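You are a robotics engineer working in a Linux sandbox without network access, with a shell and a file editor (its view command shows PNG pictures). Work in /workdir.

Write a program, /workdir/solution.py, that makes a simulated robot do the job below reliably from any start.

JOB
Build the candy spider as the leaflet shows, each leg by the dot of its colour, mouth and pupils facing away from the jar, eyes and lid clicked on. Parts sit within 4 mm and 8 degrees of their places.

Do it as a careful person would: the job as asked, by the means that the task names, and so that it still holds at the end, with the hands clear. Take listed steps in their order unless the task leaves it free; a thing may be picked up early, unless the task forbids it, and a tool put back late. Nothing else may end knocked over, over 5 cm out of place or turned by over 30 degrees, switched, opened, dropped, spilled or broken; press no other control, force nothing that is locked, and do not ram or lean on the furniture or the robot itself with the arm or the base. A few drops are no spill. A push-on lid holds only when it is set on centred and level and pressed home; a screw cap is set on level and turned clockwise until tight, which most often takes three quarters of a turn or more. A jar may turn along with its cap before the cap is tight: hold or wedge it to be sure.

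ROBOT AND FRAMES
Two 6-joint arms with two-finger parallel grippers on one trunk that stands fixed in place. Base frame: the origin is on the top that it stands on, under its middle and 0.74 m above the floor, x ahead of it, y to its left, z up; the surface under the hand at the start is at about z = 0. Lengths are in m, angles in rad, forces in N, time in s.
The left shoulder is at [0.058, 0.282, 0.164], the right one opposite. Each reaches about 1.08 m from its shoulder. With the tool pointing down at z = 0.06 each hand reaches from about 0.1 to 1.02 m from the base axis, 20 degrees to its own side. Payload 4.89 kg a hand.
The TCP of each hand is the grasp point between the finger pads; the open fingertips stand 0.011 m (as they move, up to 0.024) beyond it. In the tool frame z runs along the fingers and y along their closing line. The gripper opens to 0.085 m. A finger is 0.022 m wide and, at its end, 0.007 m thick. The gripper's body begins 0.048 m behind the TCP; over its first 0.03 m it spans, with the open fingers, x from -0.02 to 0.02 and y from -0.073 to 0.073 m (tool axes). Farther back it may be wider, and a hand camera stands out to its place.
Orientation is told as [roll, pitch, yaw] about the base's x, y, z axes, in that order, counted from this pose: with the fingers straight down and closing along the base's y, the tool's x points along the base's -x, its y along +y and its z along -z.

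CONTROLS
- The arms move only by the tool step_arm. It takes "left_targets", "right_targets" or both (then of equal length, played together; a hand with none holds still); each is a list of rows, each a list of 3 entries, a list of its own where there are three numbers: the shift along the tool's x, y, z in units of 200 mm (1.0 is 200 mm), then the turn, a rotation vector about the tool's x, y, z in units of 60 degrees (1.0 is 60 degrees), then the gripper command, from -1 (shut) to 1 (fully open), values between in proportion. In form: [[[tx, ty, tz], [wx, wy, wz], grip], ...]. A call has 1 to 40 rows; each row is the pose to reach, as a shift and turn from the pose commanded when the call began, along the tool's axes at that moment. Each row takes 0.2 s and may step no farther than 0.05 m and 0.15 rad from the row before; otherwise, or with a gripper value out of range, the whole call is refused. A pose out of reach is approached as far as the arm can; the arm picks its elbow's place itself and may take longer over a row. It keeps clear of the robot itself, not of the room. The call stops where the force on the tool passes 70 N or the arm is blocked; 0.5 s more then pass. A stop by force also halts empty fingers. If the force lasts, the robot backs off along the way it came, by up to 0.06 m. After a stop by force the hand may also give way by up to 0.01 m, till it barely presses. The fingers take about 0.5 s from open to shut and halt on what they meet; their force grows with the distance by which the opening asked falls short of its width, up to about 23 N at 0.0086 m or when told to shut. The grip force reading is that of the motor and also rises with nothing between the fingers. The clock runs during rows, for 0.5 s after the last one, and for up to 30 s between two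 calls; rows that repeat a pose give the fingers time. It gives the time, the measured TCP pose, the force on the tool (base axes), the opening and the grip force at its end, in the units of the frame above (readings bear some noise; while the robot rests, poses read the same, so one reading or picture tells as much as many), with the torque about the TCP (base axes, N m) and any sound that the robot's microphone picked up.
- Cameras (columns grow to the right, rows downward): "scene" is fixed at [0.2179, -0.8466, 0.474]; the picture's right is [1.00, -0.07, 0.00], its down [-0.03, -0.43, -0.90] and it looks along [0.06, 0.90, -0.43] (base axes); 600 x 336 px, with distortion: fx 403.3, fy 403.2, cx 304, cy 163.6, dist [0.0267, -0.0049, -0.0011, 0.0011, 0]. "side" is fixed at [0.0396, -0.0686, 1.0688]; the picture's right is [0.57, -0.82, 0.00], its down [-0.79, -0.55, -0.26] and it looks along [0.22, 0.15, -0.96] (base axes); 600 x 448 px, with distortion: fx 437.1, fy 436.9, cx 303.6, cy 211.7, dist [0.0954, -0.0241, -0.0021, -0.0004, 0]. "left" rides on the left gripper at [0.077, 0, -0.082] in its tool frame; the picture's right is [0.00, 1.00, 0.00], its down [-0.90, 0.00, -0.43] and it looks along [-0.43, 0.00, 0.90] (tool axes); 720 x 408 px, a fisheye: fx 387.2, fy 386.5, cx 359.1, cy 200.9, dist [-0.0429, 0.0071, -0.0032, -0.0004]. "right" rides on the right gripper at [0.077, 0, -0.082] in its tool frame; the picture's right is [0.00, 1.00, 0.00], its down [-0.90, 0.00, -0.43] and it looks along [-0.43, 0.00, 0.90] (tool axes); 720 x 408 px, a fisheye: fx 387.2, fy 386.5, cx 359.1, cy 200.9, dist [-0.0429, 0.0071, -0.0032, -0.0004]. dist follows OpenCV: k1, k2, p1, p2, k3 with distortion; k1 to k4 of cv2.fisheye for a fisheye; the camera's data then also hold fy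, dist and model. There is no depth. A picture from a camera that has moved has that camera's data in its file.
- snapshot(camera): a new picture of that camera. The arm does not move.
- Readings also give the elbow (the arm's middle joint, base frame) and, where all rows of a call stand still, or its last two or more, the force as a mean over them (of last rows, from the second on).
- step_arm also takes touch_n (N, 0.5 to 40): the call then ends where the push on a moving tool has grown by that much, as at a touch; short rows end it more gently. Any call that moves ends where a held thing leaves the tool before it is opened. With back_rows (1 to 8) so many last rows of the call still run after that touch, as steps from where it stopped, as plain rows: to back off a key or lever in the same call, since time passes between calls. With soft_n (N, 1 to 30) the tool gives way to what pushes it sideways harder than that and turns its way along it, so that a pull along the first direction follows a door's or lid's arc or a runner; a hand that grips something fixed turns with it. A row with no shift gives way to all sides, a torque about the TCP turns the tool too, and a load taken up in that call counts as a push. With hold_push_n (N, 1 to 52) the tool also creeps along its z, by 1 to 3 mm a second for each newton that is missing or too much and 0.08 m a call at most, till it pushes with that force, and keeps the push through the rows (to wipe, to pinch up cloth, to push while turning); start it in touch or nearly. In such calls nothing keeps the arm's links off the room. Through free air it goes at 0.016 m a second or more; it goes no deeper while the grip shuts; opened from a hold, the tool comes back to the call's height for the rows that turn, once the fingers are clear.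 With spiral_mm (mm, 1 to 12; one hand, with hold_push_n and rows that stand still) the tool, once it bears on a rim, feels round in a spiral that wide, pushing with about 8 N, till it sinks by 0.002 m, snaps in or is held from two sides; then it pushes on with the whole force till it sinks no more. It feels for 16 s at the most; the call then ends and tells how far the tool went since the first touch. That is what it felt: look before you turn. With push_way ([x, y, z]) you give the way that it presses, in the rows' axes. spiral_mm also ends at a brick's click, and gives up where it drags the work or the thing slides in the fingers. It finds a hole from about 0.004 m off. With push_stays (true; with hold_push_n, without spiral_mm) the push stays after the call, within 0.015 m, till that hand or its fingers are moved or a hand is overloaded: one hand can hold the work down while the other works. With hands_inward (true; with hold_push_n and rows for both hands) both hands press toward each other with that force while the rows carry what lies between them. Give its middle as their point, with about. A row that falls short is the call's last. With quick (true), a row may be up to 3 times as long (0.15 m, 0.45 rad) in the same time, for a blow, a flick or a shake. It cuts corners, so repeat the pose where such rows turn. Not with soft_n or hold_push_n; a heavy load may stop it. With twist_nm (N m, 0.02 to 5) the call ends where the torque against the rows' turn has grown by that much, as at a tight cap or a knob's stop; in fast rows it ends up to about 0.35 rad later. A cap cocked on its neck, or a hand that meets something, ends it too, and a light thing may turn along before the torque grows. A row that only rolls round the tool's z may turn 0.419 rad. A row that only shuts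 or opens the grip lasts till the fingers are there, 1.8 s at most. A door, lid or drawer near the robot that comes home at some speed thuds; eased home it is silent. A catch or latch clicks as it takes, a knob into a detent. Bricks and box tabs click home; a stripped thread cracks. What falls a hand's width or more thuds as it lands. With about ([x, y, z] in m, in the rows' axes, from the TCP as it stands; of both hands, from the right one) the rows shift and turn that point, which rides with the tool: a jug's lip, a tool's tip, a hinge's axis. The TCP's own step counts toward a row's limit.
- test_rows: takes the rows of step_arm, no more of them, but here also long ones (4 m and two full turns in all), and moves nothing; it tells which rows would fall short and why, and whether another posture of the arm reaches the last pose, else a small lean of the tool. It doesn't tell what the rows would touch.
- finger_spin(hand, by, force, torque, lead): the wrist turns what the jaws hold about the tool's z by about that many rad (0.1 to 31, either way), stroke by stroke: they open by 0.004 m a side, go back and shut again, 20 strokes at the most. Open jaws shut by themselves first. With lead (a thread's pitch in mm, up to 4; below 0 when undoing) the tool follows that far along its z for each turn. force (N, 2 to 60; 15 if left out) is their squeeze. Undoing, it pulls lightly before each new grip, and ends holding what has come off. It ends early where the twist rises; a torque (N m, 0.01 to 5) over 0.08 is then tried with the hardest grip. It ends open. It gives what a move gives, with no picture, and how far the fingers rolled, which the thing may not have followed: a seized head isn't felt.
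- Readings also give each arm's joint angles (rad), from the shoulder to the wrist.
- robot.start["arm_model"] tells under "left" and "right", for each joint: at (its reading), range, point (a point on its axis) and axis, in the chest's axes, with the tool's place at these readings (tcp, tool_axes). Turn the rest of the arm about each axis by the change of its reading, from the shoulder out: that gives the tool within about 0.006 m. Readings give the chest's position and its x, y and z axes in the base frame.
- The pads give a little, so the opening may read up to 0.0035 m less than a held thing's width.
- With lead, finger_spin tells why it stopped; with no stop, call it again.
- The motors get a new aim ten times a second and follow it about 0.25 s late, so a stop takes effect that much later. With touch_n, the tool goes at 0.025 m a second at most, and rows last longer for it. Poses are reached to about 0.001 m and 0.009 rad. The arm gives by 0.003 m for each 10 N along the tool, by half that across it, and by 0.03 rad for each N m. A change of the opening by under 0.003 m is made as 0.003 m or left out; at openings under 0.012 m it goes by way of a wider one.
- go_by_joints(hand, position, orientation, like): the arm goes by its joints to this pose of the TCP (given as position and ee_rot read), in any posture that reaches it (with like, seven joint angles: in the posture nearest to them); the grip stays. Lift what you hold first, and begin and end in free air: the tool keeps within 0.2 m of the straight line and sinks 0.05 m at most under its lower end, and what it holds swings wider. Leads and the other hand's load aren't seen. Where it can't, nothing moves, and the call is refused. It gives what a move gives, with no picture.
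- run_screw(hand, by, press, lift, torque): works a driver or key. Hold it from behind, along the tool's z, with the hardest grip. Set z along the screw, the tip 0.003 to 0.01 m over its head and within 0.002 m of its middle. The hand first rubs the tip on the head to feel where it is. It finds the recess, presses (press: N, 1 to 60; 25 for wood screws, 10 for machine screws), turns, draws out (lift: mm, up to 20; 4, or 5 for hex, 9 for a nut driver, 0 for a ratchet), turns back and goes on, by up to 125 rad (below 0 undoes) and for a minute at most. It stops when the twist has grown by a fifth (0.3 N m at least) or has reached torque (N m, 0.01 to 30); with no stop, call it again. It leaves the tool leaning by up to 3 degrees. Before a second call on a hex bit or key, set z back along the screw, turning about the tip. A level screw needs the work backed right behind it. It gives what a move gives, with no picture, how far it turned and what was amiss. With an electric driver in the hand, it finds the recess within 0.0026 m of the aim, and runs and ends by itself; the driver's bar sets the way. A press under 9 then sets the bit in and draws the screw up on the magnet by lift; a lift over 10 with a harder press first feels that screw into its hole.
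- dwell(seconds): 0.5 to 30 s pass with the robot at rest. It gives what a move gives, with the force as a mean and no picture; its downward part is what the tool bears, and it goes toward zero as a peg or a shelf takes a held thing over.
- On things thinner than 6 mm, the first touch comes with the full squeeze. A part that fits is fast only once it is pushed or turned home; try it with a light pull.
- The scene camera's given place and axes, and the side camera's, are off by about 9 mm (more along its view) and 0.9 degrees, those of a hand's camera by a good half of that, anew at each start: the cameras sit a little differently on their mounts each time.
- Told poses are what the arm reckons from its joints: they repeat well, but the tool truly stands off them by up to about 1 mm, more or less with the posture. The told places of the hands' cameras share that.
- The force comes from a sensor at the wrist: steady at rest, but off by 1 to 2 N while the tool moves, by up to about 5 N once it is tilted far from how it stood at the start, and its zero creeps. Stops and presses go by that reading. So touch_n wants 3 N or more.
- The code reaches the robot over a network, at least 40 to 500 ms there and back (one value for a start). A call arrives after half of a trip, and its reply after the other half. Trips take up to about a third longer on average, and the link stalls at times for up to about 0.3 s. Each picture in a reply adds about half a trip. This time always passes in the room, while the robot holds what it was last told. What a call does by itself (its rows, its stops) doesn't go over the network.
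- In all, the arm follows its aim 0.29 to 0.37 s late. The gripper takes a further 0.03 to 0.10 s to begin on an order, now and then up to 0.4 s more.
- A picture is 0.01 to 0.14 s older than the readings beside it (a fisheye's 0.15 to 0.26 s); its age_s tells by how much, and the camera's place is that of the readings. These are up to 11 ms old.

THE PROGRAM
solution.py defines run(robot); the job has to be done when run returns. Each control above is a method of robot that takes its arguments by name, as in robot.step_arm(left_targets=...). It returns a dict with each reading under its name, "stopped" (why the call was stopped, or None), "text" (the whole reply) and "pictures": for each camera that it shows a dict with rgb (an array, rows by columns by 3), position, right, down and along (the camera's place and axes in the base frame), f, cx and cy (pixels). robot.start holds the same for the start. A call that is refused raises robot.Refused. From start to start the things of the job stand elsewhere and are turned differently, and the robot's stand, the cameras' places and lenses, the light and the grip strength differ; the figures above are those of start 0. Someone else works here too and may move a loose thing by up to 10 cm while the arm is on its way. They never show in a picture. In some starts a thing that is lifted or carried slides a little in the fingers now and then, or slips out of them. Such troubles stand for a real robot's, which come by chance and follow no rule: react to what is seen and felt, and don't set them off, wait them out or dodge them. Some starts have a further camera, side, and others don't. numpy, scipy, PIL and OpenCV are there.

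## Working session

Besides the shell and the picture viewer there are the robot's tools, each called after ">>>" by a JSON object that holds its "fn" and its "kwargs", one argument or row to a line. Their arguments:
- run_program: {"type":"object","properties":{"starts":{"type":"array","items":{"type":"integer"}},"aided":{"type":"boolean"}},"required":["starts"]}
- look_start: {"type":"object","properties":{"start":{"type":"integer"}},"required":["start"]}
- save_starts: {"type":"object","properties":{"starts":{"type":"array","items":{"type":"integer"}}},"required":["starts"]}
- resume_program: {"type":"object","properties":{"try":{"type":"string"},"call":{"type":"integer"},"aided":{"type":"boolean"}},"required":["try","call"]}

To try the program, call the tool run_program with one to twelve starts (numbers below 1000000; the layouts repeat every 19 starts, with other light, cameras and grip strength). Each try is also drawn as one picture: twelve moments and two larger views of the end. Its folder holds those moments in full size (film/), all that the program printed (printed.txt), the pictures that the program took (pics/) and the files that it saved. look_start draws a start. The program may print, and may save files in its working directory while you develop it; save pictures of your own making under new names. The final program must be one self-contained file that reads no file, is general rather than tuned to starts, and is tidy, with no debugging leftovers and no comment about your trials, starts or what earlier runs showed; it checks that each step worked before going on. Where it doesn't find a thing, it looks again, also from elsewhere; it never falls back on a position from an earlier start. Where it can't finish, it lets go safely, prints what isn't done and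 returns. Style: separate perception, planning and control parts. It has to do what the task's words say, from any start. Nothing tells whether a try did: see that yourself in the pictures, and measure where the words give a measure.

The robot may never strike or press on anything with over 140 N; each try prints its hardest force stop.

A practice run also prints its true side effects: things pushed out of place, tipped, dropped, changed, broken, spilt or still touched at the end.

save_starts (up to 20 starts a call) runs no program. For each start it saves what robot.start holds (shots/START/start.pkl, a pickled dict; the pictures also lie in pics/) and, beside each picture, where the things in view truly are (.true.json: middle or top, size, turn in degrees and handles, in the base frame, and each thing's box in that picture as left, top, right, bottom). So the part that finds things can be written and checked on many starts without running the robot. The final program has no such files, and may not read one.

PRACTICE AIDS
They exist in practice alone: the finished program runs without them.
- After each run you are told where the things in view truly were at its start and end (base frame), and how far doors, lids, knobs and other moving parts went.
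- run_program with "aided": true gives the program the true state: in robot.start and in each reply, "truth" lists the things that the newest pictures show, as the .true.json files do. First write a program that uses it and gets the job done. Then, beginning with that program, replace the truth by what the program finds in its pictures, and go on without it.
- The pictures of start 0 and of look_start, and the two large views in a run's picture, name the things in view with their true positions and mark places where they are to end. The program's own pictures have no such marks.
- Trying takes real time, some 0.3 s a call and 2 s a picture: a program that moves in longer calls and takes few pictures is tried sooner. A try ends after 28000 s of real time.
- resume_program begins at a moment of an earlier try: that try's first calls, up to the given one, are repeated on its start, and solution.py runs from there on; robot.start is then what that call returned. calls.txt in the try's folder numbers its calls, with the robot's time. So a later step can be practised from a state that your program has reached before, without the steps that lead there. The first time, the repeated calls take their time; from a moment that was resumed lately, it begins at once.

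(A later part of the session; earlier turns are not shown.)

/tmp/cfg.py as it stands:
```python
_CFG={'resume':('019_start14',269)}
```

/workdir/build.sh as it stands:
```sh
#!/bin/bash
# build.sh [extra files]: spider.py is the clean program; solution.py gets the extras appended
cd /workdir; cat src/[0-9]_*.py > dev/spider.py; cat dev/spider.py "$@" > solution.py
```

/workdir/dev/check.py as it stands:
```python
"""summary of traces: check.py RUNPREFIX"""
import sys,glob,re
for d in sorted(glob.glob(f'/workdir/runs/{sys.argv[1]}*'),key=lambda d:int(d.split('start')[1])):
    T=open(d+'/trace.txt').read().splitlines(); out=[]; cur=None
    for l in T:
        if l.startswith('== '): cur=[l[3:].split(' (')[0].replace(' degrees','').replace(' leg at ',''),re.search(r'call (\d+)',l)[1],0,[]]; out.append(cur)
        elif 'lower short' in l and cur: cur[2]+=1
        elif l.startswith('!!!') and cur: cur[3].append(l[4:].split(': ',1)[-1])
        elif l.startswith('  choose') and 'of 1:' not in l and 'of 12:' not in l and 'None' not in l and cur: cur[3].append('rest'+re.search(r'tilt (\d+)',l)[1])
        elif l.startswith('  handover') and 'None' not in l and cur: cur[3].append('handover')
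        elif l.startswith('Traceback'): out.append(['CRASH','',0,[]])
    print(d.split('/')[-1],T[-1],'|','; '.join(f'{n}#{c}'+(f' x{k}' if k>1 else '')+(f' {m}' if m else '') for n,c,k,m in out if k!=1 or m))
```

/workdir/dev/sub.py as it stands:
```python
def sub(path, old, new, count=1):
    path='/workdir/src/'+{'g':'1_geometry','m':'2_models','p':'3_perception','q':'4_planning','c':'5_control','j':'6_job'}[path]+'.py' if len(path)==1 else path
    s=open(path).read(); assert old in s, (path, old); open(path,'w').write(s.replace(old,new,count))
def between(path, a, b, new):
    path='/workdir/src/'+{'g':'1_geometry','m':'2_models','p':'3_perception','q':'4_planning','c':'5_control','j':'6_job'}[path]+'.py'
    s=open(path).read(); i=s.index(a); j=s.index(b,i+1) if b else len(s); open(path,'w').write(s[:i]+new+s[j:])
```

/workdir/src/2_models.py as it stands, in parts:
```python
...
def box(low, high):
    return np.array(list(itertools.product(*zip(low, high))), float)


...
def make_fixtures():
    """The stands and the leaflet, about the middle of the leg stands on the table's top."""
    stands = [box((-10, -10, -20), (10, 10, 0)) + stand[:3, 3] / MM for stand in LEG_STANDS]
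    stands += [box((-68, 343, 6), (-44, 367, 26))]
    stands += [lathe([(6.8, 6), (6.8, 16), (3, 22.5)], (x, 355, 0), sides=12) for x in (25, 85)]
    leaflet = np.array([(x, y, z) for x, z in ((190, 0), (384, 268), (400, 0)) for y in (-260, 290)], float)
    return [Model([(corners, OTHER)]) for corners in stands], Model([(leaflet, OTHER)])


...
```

View /workdir/v/o.png

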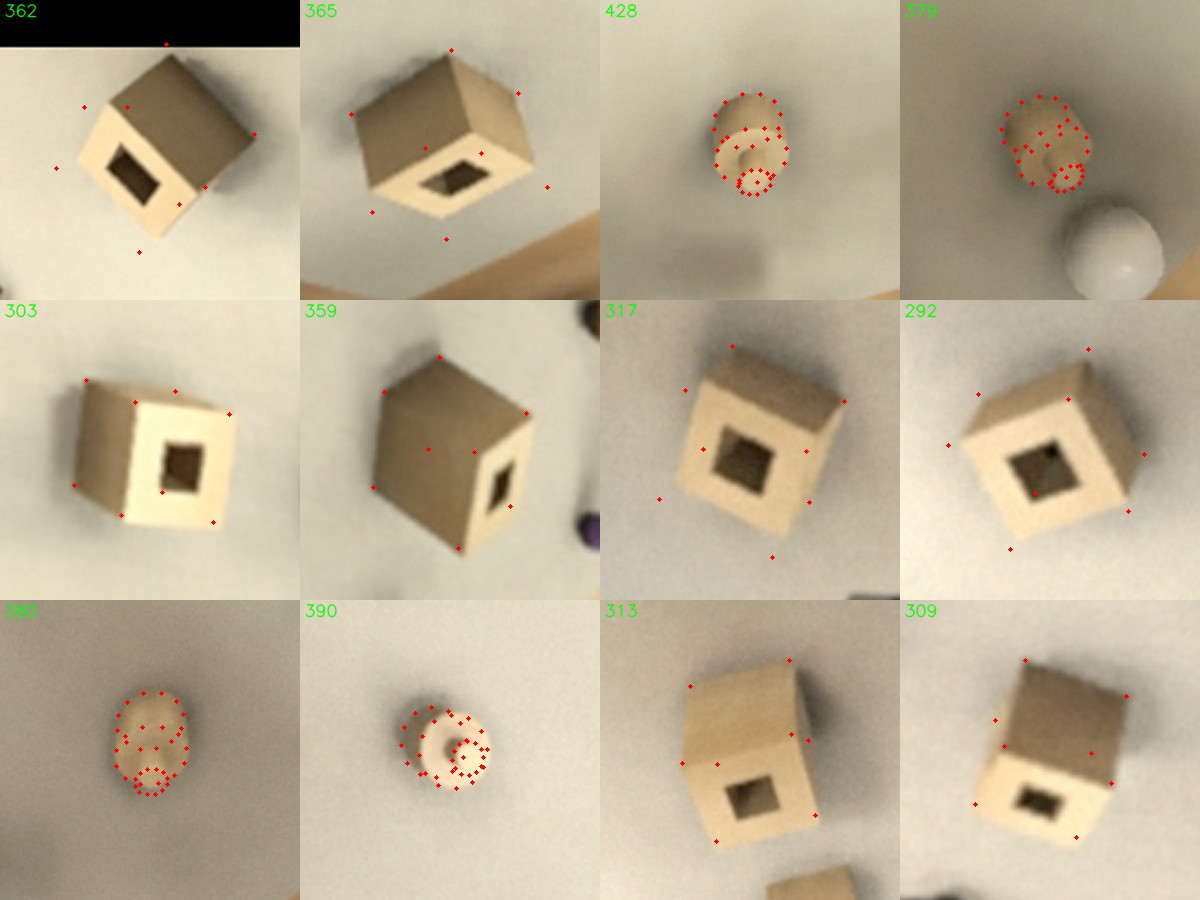

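```bash
cd /workdir && ./py - <<'EOF'
from sub import *
sub('m',"box((-68, 343, 6), (-44, 367, 26))","box((-66.5, 343.5, 6), (-43.5, 366.5, 22))")
sub('m',"box((-10, -10, -20), (10, 10, 0))","box((-10.5, -10.5, -20), (10.5, 10.5, 0))")
EOF
./build.sh dev/hook.py; time ./py dev/t_plan.py 2>&1 | tail -22 | cut -c1-200
```

```text
0 r0i(-7,4) r15i(7,6) r0i(-2,8) r0i(-6,6) r0i(-2,8) r0i(-6,6) l0i(-7,5) l0i(-5,7) l0o(-3,8) l0i(-5,7) l15o(5,7) l15o(7,6) l0o(8,2) 12.8
1 r0i(-7,4) r0o(-6,6) r0i(-2,8) r0i(2,8) r0i(-2,8) r0i(-6,6) l0i(-7,5) l0i(-5,7) l0o(-3,8) l0i(-5,7) l15o(7,6) l0o(-8,2) l0o(-6,6) 13.5
2 r0i(-7,4) r15i(7,6) r0i(-2,8) r0i(2,8) r0i(-2,8) r15i(-7,6) l0i(-7,5) l0i(-5,7) l0i(-3,8) l0i(-5,7) l0o(-4,7) l0o(-8,2) l15o(-4,6) 22.2
3 r0i(-7,4) r15i(-6,4) r0i(-2,8) r0i(2,8) r0i(-2,8) r0i(-6,6) l0i(-7,5) l0i(-5,7) l0i(-3,8) l0i(-5,7) l15o(-5,7) l0o(-7,2) l0o(8,2) 12.0
4 r0i(-7,4) r15o(-6,4) r0i(-2,8) r0i(2,8) r0i(-2,8) r0i(-6,6) l0i(-7,5) l0i(-5,7) r0i(-5,7) l0i(-7,5) l15o(-4,6) l15o(-7,0) l0o(8,2) 14.2
5 r0i(-7,4) r15o(-6,4) r0i(-2,8) r0i(2,8) r0i(-2,8) r0i(-6,6) l0i(-7,5) l0i(-5,7) l0i(-3,8) l0i(-5,7) head:rest(-8,4) l0o(-4,7) l15o(-7,0) l0o(8,2) 16.5
6 r0i(-7,4) r0o(-8,2) r0i(-2,8) r0i(2,8) r0i(-2,8) r0i(-6,6) l0i(-7,5) l0i(-5,7) l0o(-3,8) l0i(-5,7) head:rest(-2,6) l0o(-4,7) l0o(-8,2) l0o(-6,6) 17.7
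7 r0i(-7,4) r15i(-4,6) r0i(-2,8) r0i(2,8) r0i(-2,8) r0i(-6,6) l0i(-7,5) l0i(-5,7) l0o(-3,8) l0i(-5,7) head:rest(-8,4) l0o(-4,7) l0o(-8,2) l0o(-6,6) 15.8
8 r0i(-7,4) r15i(5,7) r0i(-2,8) r0i(2,8) r0i(-2,8) r0i(-6,6) l0i(-7,5) l0i(-5,7) l0o(-3,8) l0i(-5,7) head:rest(-8,4) l0o(-4,7) l0o(-8,2) l0o(-6,6) 16.4
9 r0i(-4,7) r15i(-6,4) r0i(-2,8) r0i(2,8) r0i(-2,8) r0i(-6,6) l0i(-7,5) l0i(-5,7) l0o(-3,8) l0i(-5,7) head:rest(-8,4) l0o(-4,7) l0o(-8,2) l0o(-6,6) 17.8
10 r0i(-4,7) r15i(7,6) r0i(-2,8) r0i(2,8) r0i(-2,8) r0i(-6,6) l0i(-7,5) l0i(-5,7) l0i(-3,8) l0i(-5,7) l15o(-6,4) l0o(-8,2) l0o(8,2) 13.8
11 r0i(-7,4) r15i(-6,4) r0i(-2,8) r0i(2,8) r0i(-2,8) r0i(-6,6) l0i(-7,5) l0i(-5,7) l0i(-3,8) l0i(-5,7) l15o(-7,6) l0o(-8,2) l0o(8,2) 16.7
12 r0i(-7,4) r15o(7,6) r0i(-2,8) r0i(2,8) r0i(-2,8) r15i(-7,6) l0i(-7,5) l0i(-5,7) l0i(-3,8) l0i(-5,7) l0o(-4,7) l0o(-8,2) l0o(-8,2) 15.3
13 r0i(-7,4) r15o(-6,4) r0i(-2,8) r0i(2,8) r0i(-2,8) r0i(-6,6) l0i(-7,5) l0i(-5,7) l0i(-3,8) l0i(-7,5) l15o(5,7) l0i(-7,4) l0o(8,2) 14.5
14 r0i(-7,4) r15i(-6,4) r0i(-2,8) r0i(2,8) r0i(-2,8) r0i(-6,6) l0i(-7,5) l0i(-5,7) l0i(-3,8) l0i(-5,7) l15o(7,6) l0o(-7,2) l0o(8,2) 14.3
15 r0i(-4,7) r15i(-6,4) r0i(-2,8) r0i(2,8) r0i(-2,8) r0i(-6,6) l0i(-7,5) l0i(-5,7) l0o(-3,8) l0i(-5,7) l15o(7,6) l0o(-8,2) l0o(-6,6) 13.9
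16 r0i(-7,4) r15o(-6,4) r0i(-2,8) r0i(-6,6) r0i(-2,8) r0i(-6,6) l0i(-7,5) l0i(-5,7) l0o(-3,8) l0i(-5,7) head:rest(-8,4) l0o(-4,7) l0o(-8,2) l15o(-6,2) 18.0
17 r0i(-7,4) r0o(-6,6) r0i(-2,8) r0i(2,8) r0i(-2,8) r0i(-6,6) l0i(-7,5) l0i(-5,7) r0i(-5,7) l0i(-7,5) l15o(5,7) l0o(-8,2) l0o(-4,7) 10.7
18 r0i(-4,7) r0o(-8,2) r0i(-2,8) r0i(2,8) r0i(-2,8) r0i(-2,8) l0i(-7,5) l0i(-5,7) l0o(-3,8) l0i(-5,7) head:rest(-6,7) l0o(-4,7) l0o(-8,2) l0o(-6,6) 18.0
real	4m54.770s
user	4m53.564s
sys	0m0.378s
```

>>> {"fn": "run_program", "kwargs": {
  "starts": [6,30],
  "aided": true
}}

```text
start 6: the program ran to its end; ended at 1078 s after 444 calls; force stops 0; side effects: none; picture: runs/023_start6/film.png
truly, at the start (base frame, m): spider body middle [0.368, -0.01, 0.017], turned -90.0 degrees; long spider leg middle [0.264, 0.22, 0.051], turned 90.0 degrees; short spider leg middle [0.264, -0.23, 0.044], turned -90.0 degrees; short spider leg middle [0.324, -0.23, 0.044], turned -90.0 degrees; long spider leg middle [0.324, 0.22, 0.051], turned 90.0 degrees; long spider leg middle [0.384, 0.22, 0.051], turned 90.0 degrees; short spider leg middle [0.384, -0.23, 0.044], turned -90.0 degrees; short spider leg middle [0.444, -0.23, 0.044], turned -90.0 degrees; long spider leg middle [0.444, 0.22, 0.051], turned 90.0 degrees; spider head middle [0.203, 0.344, 0.034], turned -54.0 degrees; globe jar middle [0.518, -0.314, 0.044], turned 123.0 degrees; googly eye middle [0.384, 0.32, 0.017], turned -134.0 degrees; googly eye middle [0.498, 0.249, 0.017], turned -107.0 degrees; cobweb lid middle [0.329, -0.419, 0.014], turned -177.0 degrees; candy spider leaflet middle [0.644, -0.01, 0.133], turned -90.0 degrees; spider board middle [0.374, -0.01, 0.014], turned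 -90.0 degrees
truly, at the end (base frame, m): spider body middle [0.369, -0.01, 0.017], turned -90.0 degrees; long spider leg middle [0.29, -0.062, 0.051], turned -141.0 degrees; short spider leg middle [0.332, 0.06, 0.044], turned 107.0 degrees; short spider leg middle [0.333, -0.08, 0.044], turned -107.0 degrees; long spider leg middle [0.29, 0.042, 0.051], turned 141.0 degrees; long spider leg middle [0.418, 0.042, 0.051], turned 39.0 degrees; short spider leg middle [0.376, -0.08, 0.044], turned -73.0 degrees; short spider leg middle [0.376, 0.06, 0.044], turned 73.0 degrees; long spider leg middle [0.419, -0.062, 0.051], turned -39.0 degrees; spider head middle [0.29, -0.01, 0.046], turned -90.0 degrees; globe jar middle [0.433, -0.01, 0.05], turned -102.0 degrees; googly eye middle [0.287, 0.003, 0.083], turned -89.0 degrees; googly eye middle [0.287, -0.023, 0.083], turned -90.0 degrees; cobweb lid middle [0.432, -0.01, 0.087], turned 47.0 degrees

start 30: the program ran to its end; ended at 981 s after 400 calls; force stops 0; side effects: none; picture: runs/023_start30/film.png
truly, at the start (base frame, m): spider body middle [0.318, -0.06, 0.017], turned -90.0 degrees; long spider leg middle [0.214, 0.17, 0.051], turned 90.0 degrees; short spider leg middle [0.214, -0.28, 0.044], turned -90.0 degrees; short spider leg middle [0.274, -0.28, 0.044], turned -90.0 degrees; long spider leg middle [0.274, 0.17, 0.051], turned 90.0 degrees; long spider leg middle [0.334, 0.17, 0.051], turned 90.0 degrees; short spider leg middle [0.334, -0.28, 0.044], turned -90.0 degrees; short spider leg middle [0.394, -0.28, 0.044], turned -90.0 degrees; long spider leg middle [0.394, 0.17, 0.051], turned 90.0 degrees; spider head middle [0.183, 0.32, 0.04], turned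 165.0 degrees; globe jar middle [0.308, -0.557, 0.03], turned 33.0 degrees; googly eye middle [0.325, 0.325, 0.017], turned -170.0 degrees; googly eye middle [0.408, 0.328, 0.017], turned 143.0 degrees; cobweb lid middle [0.265, -0.382, 0.014], turned -17.0 degrees; candy spider leaflet middle [0.597, -0.089, 0.133], turned -90.0 degrees; spider board middle [0.324, -0.06, 0.014], turned -90.0 degrees
truly, at the end (base frame, m): spider body middle [0.319, -0.06, 0.017], turned -90.0 degrees; long spider leg middle [0.24, -0.008, 0.051], turned 141.0 degrees; short spider leg middle [0.283, 0.01, 0.044], turned 107.0 degrees; short spider leg middle [0.283, -0.13, 0.044], turned -107.0 degrees; long spider leg middle [0.369, -0.112, 0.051], turned -39.0 degrees; long spider leg middle [0.369, -0.008, 0.051], turned 39.0 degrees; short spider leg middle [0.325, -0.13, 0.044], turned -73.0 degrees; short spider leg middle [0.325, 0.01, 0.044], turned 73.0 degrees; long spider leg middle [0.239, -0.112, 0.051], turned -141.0 degrees; spider head middle [0.24, -0.06, 0.046], turned -90.0 degrees; globe jar middle [0.382, -0.06, 0.05], turned 157.0 degrees; googly eye middle [0.237, -0.073, 0.083], turned -89.0 degrees; googly eye middle [0.237, -0.047, 0.083], turned -90.0 degrees; cobweb lid middle [0.382, -0.06, 0.086], turned -16.0 degrees
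```

```bash
cd /workdir; ./py dev/check.py 023; grep -n -A22 "^== jar" runs/023_start6/trace.txt | head -50 | cut -c1-200; cat runs/023_start6/printed.txt;  grep -n -A40 "^== jar" runs/023_start30/trace.txt | grep -v "    #" | head -40 | cut -c1-200
```

```text
023_start6 END 444 802s | purple141#245 x2; head#295 ['rest0']; head#314 x2
023_start30 END 400 778s | 
37:== jar (call 53, 106s)
38-    #54 l n23 t138 [0.36   0.4696 0.3299] F [-0.3 -0.5 -0.3] w 0.0853   
39-    #55 r n14 t142 [ 0.5096 -0.3165  0.1072] F [-1.   1.8  1.5] w 0.0853   
40-    #57 r n28 t149 [ 0.5377 -0.3051  0.1062] F [ 0.  -1.6 -0.9] w 0.0853   
41-    #59 r n31 t157 [ 0.5231 -0.2933  0.1297] F [ 0.8 -0.1 -1.3] w 0.0853   
42-    #60 r n16 t161 [ 0.5171 -0.2881  0.102 ] F [ 0.4  1.3 -0.7] w 0.0853   
43-  locate jar [56, 58, 61] at [ 0.5181 -0.3131  0.0437] tilt 0 s0.46 m0.76 ERR [ 0.1  0.9 -0.3] tilt 0.1/0 1.2s
44-  choose jar of 12: right cl [ 0.87 -0.5   0.  ] po [ 0.  0. -1.] at [0.    0.    0.051] open 0.082 goal [ 0.432 -0.01   0.012] tilt 0 0.1s
45-    #62 r n21 t168 [ 0.5184 -0.3125  0.1016] F [-0.1  0.   0.9] w 0.0853   
46-    #63 r n2 t169 [ 0.5184 -0.3125  0.1016] F [ 0.3 -0.1  0.9] w 0.0819   
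47-  confirm jar [64] d [ 1.   1.  -0.3] s0.40 ERR [ 1.1  1.9 -0.5] tilt 0.2/0
48-    #65 r n11 t172 [ 0.5176 -0.3126  0.057 ] F [-0.1  0.   0. ] w 0.0819 {'touch_n': 5}  
49-    #66 r n2 t175 [ 0.5175 -0.3126  0.0574] F [ 0.3 -0.1  0.5] w 0.0571   
50-    #67 r n5 t177 [ 0.5178 -0.3135  0.0852] F [ 0.1  0.  -0.8] w 0.0571   
51-    #68 r n37 t185 [ 0.4327 -0.0102  0.0881] F [ 0.2 -0.5 -0.5] w 0.0571   
52-    #69 l n29 t192 [0.5181 0.0409 0.1915] F [1.1 0.8 0.3] w 0.0853   
53-  register d [-0.5  0.3] r 0.10 s0.88 others [0.1 0.6] ERR [0.2 0.5 0.2] yaw 0.1 tilt 0.1/0
54-  refit jar [71, 72] d [-0.3 -0.3  0.4] r [ 0.1 -0.1  0. ] s0.52 ERR [-0.9  0.6  0.3] tilt 0.4/0
55-  misfit jar 5.4mm 0.4deg tip [-1.3 -0.5  5.2] rot [ 0.2 -0.3 -0.3]
56-    #73 r n2 t195 [ 0.4315 -0.0093  0.0836] F [-0.1 -0.6 -0.9] w 0.0571   
57-    #74 r n12 t198 [ 0.4317 -0.0093  0.0633] F [-0.6 -0.4 -0.1] w 0.0571 {'touch_n': 7.0}  
58-  lower short 0.8 3.2s
59-  register d [-0.1  0.2] r -0.03 s0.86 others [-0.1  0.7] ERR [-0.9  0.7  0.1] yaw 0.1 tilt 0.1/0
35:== jar (call 51, 103s)
40-  locate jar [54, 56, 58] at [ 0.3075 -0.5573  0.0289] tilt 73 s0.50 m0.72 ERR [-0.5 -0.3 -1.1] tilt 72.6/73 1.5s
41-  choose jar of 12: right cl [0.98 0.2  0.  ] po [ 0.1  -0.49 -0.87] at [-0.001  0.004  0.05 ] open 0.082 goal [ 0.382 -0.061  0.013] tilt 0 0.1s
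44-  confirm jar [61] d [ 0.6 -0.3 -0.1] s0.45 ERR [-0.  -0.6 -1.3] tilt 72.6/73
50-  register d [0.  0.9] r 0.15 s0.86 others [-0.   0.8] ERR [0.4 0.4 0.7] yaw -0.1 tilt 0.1/0
51-  refit jar [68, 69] d [-0.1  0.5 -0.5] r [-0.1 -0.4  0. ] s0.59 ERR [ 0.3 -0.2  0.4] tilt 0.5/0
52-  misfit jar 4.1mm 0.6deg tip [-1.3  0.7  3.7] rot [ 0.2 -0.6 -0.2]
55-  lower short 0.3 2.8s
56-  register d [0.  0.1] r -0.01 s0.82 others [-0.4  0.8] ERR [-0.5  0.5  0.5] yaw -0.1 tilt 0.3/0
57-  refit jar [72, 73] d [-1.4 -0.6 -0.6] r [-0.2  0.6 -0.1] s0.43 ERR [ 0.7 -1.4  0.4] tilt 0.6/0
58-  misfit jar 2.1mm 0.6deg tip [-2.2 -0.8 -0.4] rot [ 0.2  0.5 -0.2]
61-  register d [ 0.3 -0.2] r 0.02 s0.89 others [-0.2  0.5] ERR [0.8 0.2 0.4] yaw -0.0 tilt 0.2/0
62-  refit jar [76, 77] d [-0.6 -0.4 -0.5] r [ 0.7 -0.1 -0. ] s0.46 ERR [-0.5 -0.2  0.1] tilt 0.7/0
63-  misfit jar 0.9mm 0.7deg tip [-0.5  0.  -0.5] rot [ 0.7 -0.1 -0. ]
64-== lid (call 77, 162s)
71-  locate lid [81, 83, 86] at [ 0.2651 -0.382   0.0134] tilt 0 s0.91 m1.69 ERR [ 0.1 -0.  -0.6] tilt 0.1/0 0.6s
72-  choose lid of 12: right cl [-0. -1.  0.] po [ 0.26 -0.   -0.97] at [-0.005  0.     0.026] open 0.070 goal [ 0.382 -0.06   0.079] tilt 0 0.6s
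75-  confirm lid [89] d [-0.1  0.5  0.1] s0.80 ERR [ 0.   0.5 -0.5] tilt 0.1/0
```

View /workdir/runs/023_start6/film.png

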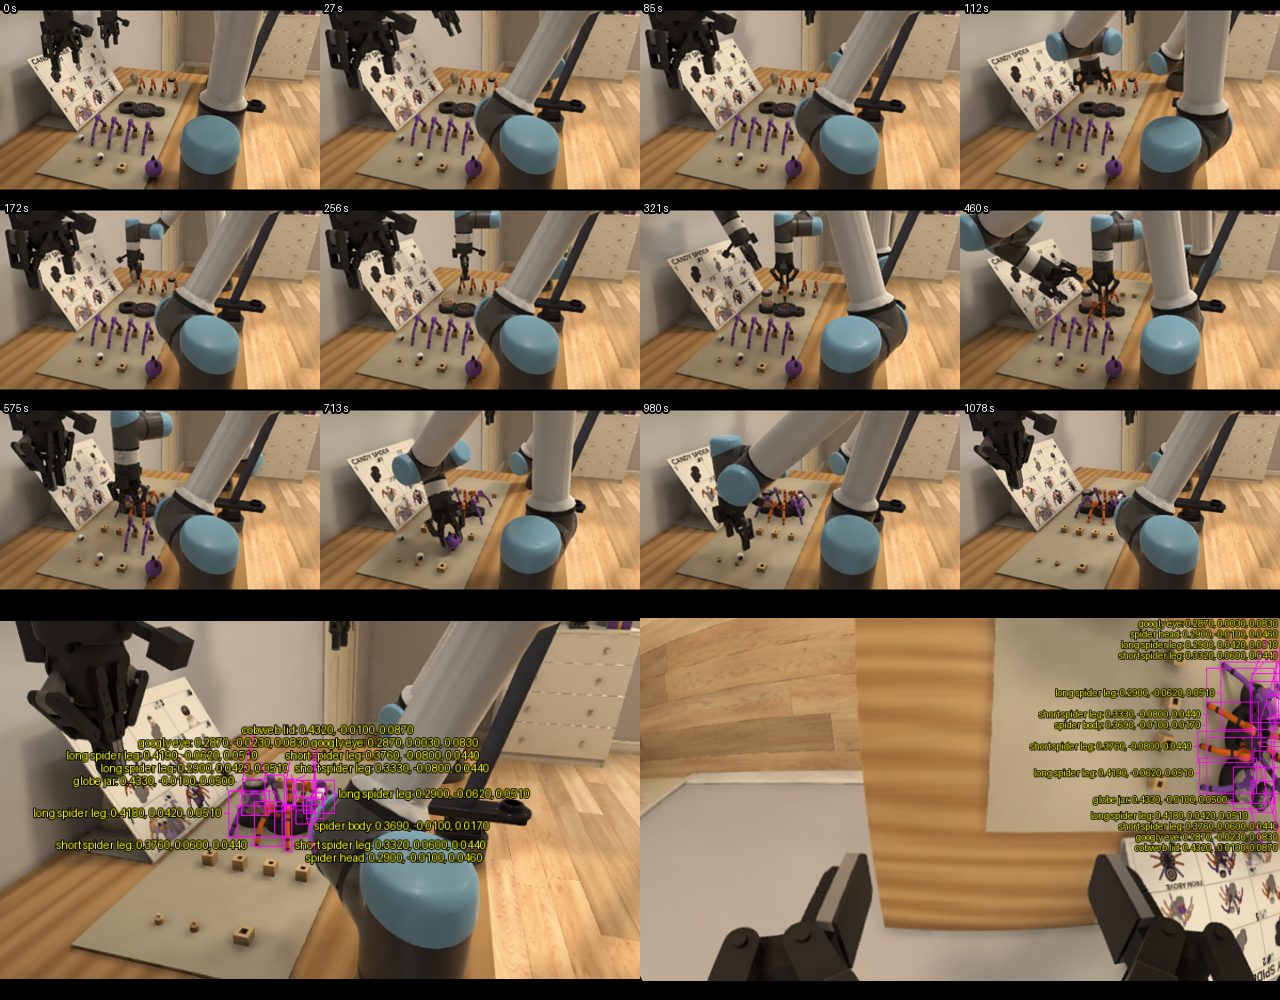

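```bash
cd /workdir && echo "_CFG={'stop':lambda b,s:s.kind is LID}" > /tmp/cfg.py; ./build.sh /tmp/cfg.py dev/hook.py; sed -n 15,24p runs/022_start6/calls.txt | cut -c1-150
```

```text
15 30.2 s step_arm
16 30.4 s snapshot
17 34.4 s step_arm
18 34.5 s snapshot
19 40.6 s step_arm
20 40.8 s snapshot
21 43.7 s step_arm
22 43.9 s snapshot
23 46.3 s step_arm
24 46.4 s snapshot
```

>>> {"fn": "resume_program", "kwargs": {
  "try": "022_start6",
  "call": 18,
  "aided": true
}}

```text
start 6: the program ran to its end; ended at 372 s after 144 calls; force stops 0; side effects: none; picture: runs/024_start6/film.png
truly, at the start (base frame, m): spider body middle [0.368, -0.01, 0.017], turned -90.0 degrees; long spider leg middle [0.264, 0.22, 0.051], turned 90.0 degrees; short spider leg middle [0.264, -0.23, 0.044], turned -90.0 degrees; short spider leg middle [0.324, -0.23, 0.044], turned -90.0 degrees; long spider leg middle [0.324, 0.22, 0.051], turned 90.0 degrees; long spider leg middle [0.384, 0.22, 0.051], turned 90.0 degrees; short spider leg middle [0.384, -0.23, 0.044], turned -90.0 degrees; short spider leg middle [0.444, -0.23, 0.044], turned -90.0 degrees; long spider leg middle [0.444, 0.22, 0.051], turned 90.0 degrees; spider head middle [0.203, 0.344, 0.034], turned -54.0 degrees; globe jar middle [0.518, -0.314, 0.044], turned 123.0 degrees; googly eye middle [0.384, 0.32, 0.017], turned -134.0 degrees; googly eye middle [0.498, 0.249, 0.017], turned -107.0 degrees; cobweb lid middle [0.329, -0.419, 0.014], turned -177.0 degrees; candy spider leaflet middle [0.644, -0.01, 0.133], turned -90.0 degrees; spider board middle [0.374, -0.01, 0.014], turned -90.0 degrees
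truly, at the end (base frame, m): spider body middle [0.37, -0.013, 0.017], turned -91.0 degrees; long spider leg middle [0.264, 0.22, 0.051], turned 90.0 degrees; short spider leg middle [0.264, -0.23, 0.044], turned -90.0 degrees; short spider leg middle [0.324, -0.23, 0.044], turned -90.0 degrees; long spider leg middle [0.324, 0.22, 0.051], turned 90.0 degrees; long spider leg middle [0.384, 0.22, 0.051], turned 90.0 degrees; short spider leg middle [0.384, -0.23, 0.044], turned -90.0 degrees; short spider leg middle [0.444, -0.23, 0.044], turned -90.0 degrees; long spider leg middle [0.444, 0.22, 0.051], turned 90.0 degrees; spider head middle [0.203, 0.344, 0.034], turned -54.0 degrees; globe jar middle [0.434, -0.013, 0.05], turned 68.0 degrees; googly eye middle [0.384, 0.32, 0.017], turned -134.0 degrees; googly eye middle [0.498, 0.249, 0.017], turned -107.0 degrees; cobweb lid middle [0.329, -0.419, 0.014], turned -177.0 degrees; spider board middle [0.374, -0.01, 0.014], turned -90.0 degrees; candy spider leaflet middle [0.644, -0.01, 0.133], turned -90.0 degrees
first look: the right camera doesn't show the body's dots where they were
```

```bash
cd /workdir && grep -n -B4 -A45 "^== jar" runs/024_start6/trace.txt | cut -c1-200 | head -60; grep -n "locate body" runs/024_start6/trace.txt | cut -c1-150
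```

```text
53-  locate lid [47, 53, 49] at [ 0.3296 -0.4187  0.0135] tilt 0 s0.78 m0.95 ERR [ 0.6  0.3 -0.5] tilt 0.0/0 0.4s
54-  locate head [44, 42, 40] at [0.2024 0.3443 0.0336] tilt 0 s0.62 m0.93 ERR [-0.6  0.3 -0.4] yaw 0.1 tilt 0.0/0 0.7s
55-  locate eye [38, 40, 44] at [0.3834 0.3197 0.0167] tilt 105 s0.64 m0.90 ERR [-0.6 -0.3 -0.3] yaw -73.0 tilt 105.3/0 0.4s
56-  locate eye [40, 38, 49] at [0.4973 0.2494 0.0181] tilt 104 s0.64 m0.81 ERR [-0.7  0.4  1.1] yaw 65.2 tilt 103.7/0 0.4s
57:== jar (call 88, 143s)
58-  choose body of 1: right cl [-0. -1. -0.] po [ 0.  0. -1.] at [-0.062  0.     0.004] open 0.077 goal [ 0.355 -0.01   0.028] tilt 0 0.0s
59-    #89 l n26 t248 [0.36   0.4699 0.3294] F [ 0.2 -0.3 -0.5] w 0.0853   
60-    #90 r n31 t255 [ 0.3377 -0.1608  0.1192] F [-0.3 -1.   0.6] w 0.0853   
61-    #91 r n7 t257 [ 0.3325 -0.0996  0.0775] F [-0.3 -0.9  0.7] w 0.0853   
62-    #92 r n2 t258 [ 0.3325 -0.0996  0.0775] F [-0.2 -0.9  0.7] w 0.0779   
63-  confirm body [93] d [-0.7  0.7 -0.3] s0.90 ERR [-0.7  0.7 -0. ] yaw -0.2 tilt 0.1/0
64-    #94 r n11 t262 [ 0.333  -0.0995  0.032 ] F [-0.3 -0.3  0.8] w 0.0779 {'touch_n': 5}  
65-    #95 r n2 t264 [ 0.3328 -0.0998  0.0322] F [-1.8 -2.9  3.7] w 0.054   
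66-    #96 r n26 t270 [ 0.2937 -0.0109  0.0316] F [ 1.7 -3.2  0.1] w 0.054 {'touch_n': 20}  
67-    #97 r n2 t272 [ 0.2934 -0.0098  0.0327] F [ 0.2 -0.8  0. ] w 0.0624   
68-    #98 r n5 t274 [ 0.2929 -0.0099  0.0773] F [-0.2  0.   0. ] w 0.0624   
69-    #99 r n33 t281 [ 0.3513 -0.4077  0.2953] F [-0.5  0.5  0. ] w 0.0624   
70-    #100 r n7 t283 [ 0.3597 -0.4699  0.3293] F [-0.5 -0.1 -0.3] w 0.0624   
71-    #101 l n8 t286 [0.4567 0.4181 0.3194] F [0.2 0.3 0.2] w 0.0853   
72-    #103 l n13 t290 [0.4374 0.1376 0.3201] F [1.1 0.8 0.3] w 0.0853   
73-    #105 l n12 t293 [0.1767 0.098  0.3202] F [1.3 0.5 0.7] w 0.0853   
74-    #107 l n15 t297 [0.2664 0.4181 0.3202] F [ 1.1 -0.5  0.2] w 0.0853   
75-    #109 l n7 t300 [0.3602 0.4696 0.3302] F [-0.1 -0.3 -0.2] w 0.0853   
76-    #110 r n8 t302 [ 0.4534 -0.4106  0.3197] F [ 0.1 -1.6 -1.1] w 0.0624   
77-    #111 r n2 t304 [ 0.4542 -0.4105  0.3194] F [-0.4 -1.2 -1.3] w 0.0853   
78-    #113 r n13 t307 [ 0.4343 -0.1307  0.3203] F [ 0.4 -1.6 -0.7] w 0.0853   
79-    #115 r n12 t311 [ 0.1743 -0.0913  0.3203] F [ 0.9 -1.3 -1.5] w 0.0853   
80-    #117 r n15 t315 [ 0.263  -0.4107  0.3192] F [-0.3 -0.9 -0.5] w 0.0853   
81-  locate body [114] at [ 0.3699 -0.0119  0.0171] tilt 0 s0.90 m1.83 ERR [-0.1  1.1  0.1] yaw 0.1 tilt 0.1/0 0.1s
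82-    #119 r n15 t320 [ 0.5175 -0.3361  0.1127] F [-0.7  1.4  2.6] w 0.0853   
83-    #121 r n28 t327 [ 0.504  -0.2682  0.1302] F [ 0.7 -0.7 -1.5] w 0.0853   
84-    #122 r n5 t329 [ 0.5036 -0.2657  0.0901] F [ 1.2 -0.4 -1.6] w 0.0853   
85-    #124 r n19 t334 [ 0.5495 -0.3382  0.1074] F [-0.3 -0.4  1. ] w 0.0853   
86-  locate jar [120, 123, 125] at [ 0.5182 -0.3137  0.0438] tilt 0 s0.43 m0.72 ERR [ 0.2  0.3 -0.2] tilt 0.2/0 1.0s
87-  locate jar [120, 123, 125] at [ 0.5185 -0.3135  0.0438] tilt 0 s0.43 m0.71 ERR [ 0.5  0.5 -0.2] tilt 0.3/0 0.6s
88-  choose jar of 12: right cl [ 0.87 -0.5   0.  ] po [ 0.  0. -1.] at [0.    0.    0.051] open 0.082 goal [ 0.433 -0.013  0.012] tilt 0 0.1s
89-    #126 r n21 t341 [ 0.5185 -0.3137  0.1026] F [0.4 0.  1. ] w 0.0853   
90-    #127 r n2 t342 [ 0.5184 -0.3137  0.1026] F [ 0.5 -0.3  0.7] w 0.0823   
91-  confirm jar [128] d [ 0.1  0.5 -0.4] s0.52 ERR [ 0.2  0.7 -0.6] tilt 0.1/0
92-    #129 r n11 t345 [ 0.5179 -0.3136  0.0573] F [0.2 0.2 0.8] w 0.0823 {'touch_n': 5}  
93-    #130 r n2 t348 [ 0.5179 -0.3136  0.0578] F [-0.3  0.   3.3] w 0.058   
94-    #131 r n5 t349 [ 0.5178 -0.3137  0.0852] F [ 0.  -0.1 -1.3] w 0.058   
95-    #132 r n21 t354 [ 0.4332 -0.0128  0.0872] F [ 0.1 -0.3 -0.7] w 0.058   
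96-    #133 l n29 t362 [0.5182 0.0376 0.1914] F [0.9 0.6 0.3] w 0.0853   
97-  register d [-0.1 -0.1] r 0.01 s0.87 others [-0.4  0.9] ERR [-0.2  1.   0. ] yaw 0.1 tilt 0.1/0
98-  refit jar [135, 136] d [-0.2 -0.2  0.2] r [ 0.1 -0.3  0. ] s0.55 ERR [-0.4  0.1  0.2] tilt 0.4/0
99-  misfit jar 4.1mm 0.5deg tip [ 0.2 -0.2  4.1] rot [ 0.1 -0.5 -0.1]
100-    #137 r n2 t364 [ 0.4334 -0.0128  0.083 ] F [-0.6 -0.6 -0.6] w 0.058   
101-    #138 r n12 t367 [ 0.4328 -0.0128  0.0638] F [-0.4 -0.4  4. ] w 0.058 {'touch_n': 7.0}  
102-  lower short 1.1 1.6s
11:  locate body [5] at [ 0.369  -0.0124  0.017 ] tilt 0 s0.88 m1.80 ERR [ 1.  -2.4  0. ] yaw 0.4 tilt 0.0/0 0.2s
32:  locate body [49] at [ 0.4079 -0.0835  0.0163] tilt 0 s0.79 m1.66 ERR [-1.1  8.5 -0.7] yaw -1.1 tilt 0.1/0 0.1s
81:  locate body [114] at [ 0.3699 -0.0119  0.0171] tilt 0 s0.90 m1.83 ERR [-0.1  1.1  0.1] yaw 0.1 tilt 0.1/0 0.1s
```

```bash
cd /workdir && echo "_CFG={'resume':('022_start30',51),'stop':lambda b,s:s.kind is LID}" > /tmp/cfg.py; ./build.sh /tmp/cfg.py dev/hook.py
```

```text
(no output)
```

>>> {"fn": "resume_program", "kwargs": {
  "try": "022_start30",
  "call": 51,
  "aided": true
}}

```text
start 30: the program ran to its end; ended at 233 s after 51 calls; force stops 0; side effects: none; picture: runs/025_start30/film.png
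truly, at the start (base frame, m): spider body middle [0.318, -0.06, 0.017], turned -90.0 degrees; long spider leg middle [0.214, 0.17, 0.051], turned 90.0 degrees; short spider leg middle [0.214, -0.28, 0.044], turned -90.0 degrees; short spider leg middle [0.274, -0.28, 0.044], turned -90.0 degrees; long spider leg middle [0.274, 0.17, 0.051], turned 90.0 degrees; long spider leg middle [0.334, 0.17, 0.051], turned 90.0 degrees; short spider leg middle [0.334, -0.28, 0.044], turned -90.0 degrees; short spider leg middle [0.394, -0.28, 0.044], turned -90.0 degrees; long spider leg middle [0.394, 0.17, 0.051], turned 90.0 degrees; spider head middle [0.183, 0.32, 0.04], turned 165.0 degrees; globe jar middle [0.308, -0.557, 0.03], turned 33.0 degrees; googly eye middle [0.325, 0.325, 0.017], turned -170.0 degrees; googly eye middle [0.408, 0.328, 0.017], turned 143.0 degrees; cobweb lid middle [0.265, -0.382, 0.014], turned -17.0 degrees; candy spider leaflet middle [0.597, -0.089, 0.133], turned -90.0 degrees; spider board middle [0.324, -0.06, 0.014], turned -90.0 degrees
truly, at the end (base frame, m): spider body middle [0.318, -0.06, 0.017], turned -90.0 degrees; long spider leg middle [0.214, 0.17, 0.051], turned 90.0 degrees; short spider leg middle [0.214, -0.28, 0.044], turned -90.0 degrees; short spider leg middle [0.274, -0.28, 0.044], turned -90.0 degrees; long spider leg middle [0.274, 0.17, 0.051], turned 90.0 degrees; long spider leg middle [0.334, 0.17, 0.051], turned 90.0 degrees; short spider leg middle [0.334, -0.28, 0.044], turned -90.0 degrees; short spider leg middle [0.394, -0.28, 0.044], turned -90.0 degrees; long spider leg middle [0.394, 0.17, 0.051], turned 90.0 degrees; spider head middle [0.183, 0.32, 0.04], turned 165.0 degrees; globe jar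 middle [0.383, -0.06, 0.05], turned -133.0 degrees; googly eye middle [0.325, 0.325, 0.017], turned -170.0 degrees; googly eye middle [0.408, 0.328, 0.017], turned 143.0 degrees; cobweb lid middle [0.265, -0.382, 0.014], turned -17.0 degrees; spider board middle [0.324, -0.06, 0.014], turned -90.0 degrees; candy spider leaflet middle [0.597, -0.089, 0.133], turned -90.0 degrees
```

```bash
cd /workdir && grep -v "    #" runs/025_start30/trace.txt | cut -c1-200 | head -50
```

```text
== jar (call 51, 40s)
  locate jar [54, 56, 58] at [ 0.3149 -0.5744  0.0283] tilt 87 s0.19 m0.14 ERR [-6.1 43.6 -0.7] tilt 86.7/90 1.5s
  locate jar [54, 56, 58] at [ 0.3214 -0.6182  0.0287] tilt 90 s0.53 m0.67 ERR [ 0.4 -0.2 -0.3] tilt 89.9/90 1.0s
  locate jar [60, 62, 65] at [ 0.3208 -0.6184  0.0289] tilt 91 s0.55 m0.74 ERR [-0.2 -0.4 -0.1] tilt 90.5/90 1.4s
  choose jar of 12: None 0.1s
  handover None | None 0.0s
  choose jar of 60: right cl [ 0.81 -0.59  0.  ] po [-0.51 -0.7  -0.5 ] at [0.004 0.005 0.048] open 0.082 goal [ 0.374 -0.44   0.009] tilt 0 0.1s
  confirm jar [68] d [-0.1 -0.  -0.4] s0.51 ERR [-0.1 -0.3 -0.5] tilt 90.5/90
  lower short 5.5 1.6s
== jar (call 75, 74s)
  locate jar [78, 80, 83] at [ 0.3746 -0.4398  0.0441] tilt 0 s0.55 m0.79 ERR [-0.4  0.2  0.1] tilt 0.1/0 1.2s
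  choose jar of 12: right cl [ 0.5  -0.87  0.  ] po [ 0.  0. -1.] at [0.    0.    0.051] open 0.082 goal [ 0.382 -0.06   0.013] tilt 0 0.1s
  confirm jar [86] d [ 0.1  0.5 -0.4] s0.50 ERR [-0.3  0.7 -0.3] tilt 0.1/0
  register d [0.2 0.3] r -0.01 s0.87 others [0.6 0.5] ERR [-0.2 -0.1  0.8] yaw -0.0 tilt 0.0/0
  refit jar [93, 94] d [-0.4 -0.2  0.8] r [ 0.4 -0.4 -0. ] s0.60 ERR [0.2 0.4 1.1] tilt 0.7/0
  misfit jar 4.5mm 0.7deg tip [0.2 0.8 4.5] rot [ 0.4 -0.5 -0.1]
  lower short 1.0 2.1s
  register d [-0.1  0.3] r -0.01 s0.89 others [0.5 0.5] ERR [0.7 0.2 0.8] yaw -0.0 tilt 0.1/0
  refit jar [97, 98] d [-1.7 -1.   0.8] r [0.  0.1 0. ] s0.41 ERR [2.5 0.1 1.1] tilt 0.3/0
  misfit jar 2.4mm 0.2deg tip [-2.  -0.9  0.5] rot [ 0.2 -0.1 -0.1]
  register d [-0.2 -0.6] r 0.02 s0.89 others [0.5 0.2] ERR [ 0.4 -0.4  0.8] yaw -0.0 tilt 0.1/0
  refit jar [101, 102] d [ 0.3 -0.4 -0.4] r [-1.   0.2  0. ] s0.43 ERR [-0.7 -0.7  0.2] tilt 1.1/0
  misfit jar 0.6mm 1.0deg tip [ 0.1 -1.  -0.3] rot [-1.   0.2  0. ]
== lid (call 102, 115s)
END 102 115s
```

```bash
cd /workdir && ls runs/023_start6 runs/023_start6/film | head -40; ls runs/023_start6/pics | head -4; du -sh runs; df -h /workdir | tail -1
```

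```text
runs/023_start6:
calls.txt
film
film.png
log.pkl
pics
printed.txt
solution.py
trace.txt

runs/023_start6/film:
00_0s.png
01_27s.png
02_85s.png
03_112s.png
04_172s.png
05_256s.png
06_321s.png
07_460s.png
08_575s.png
09_713s.png
10_980s.png
11_1078s.png
000_left.json
000_left.png
000_right.json
000_right.png
3.3G	runs
/dev/vda        252G  4.8G   77G   6% /
```

```bash
cd /workdir && rm -rf /tmp/src_v4 && cp -r src /tmp/src_v4 && ./build.sh dev/hook.py
```

```text
(no output)
```

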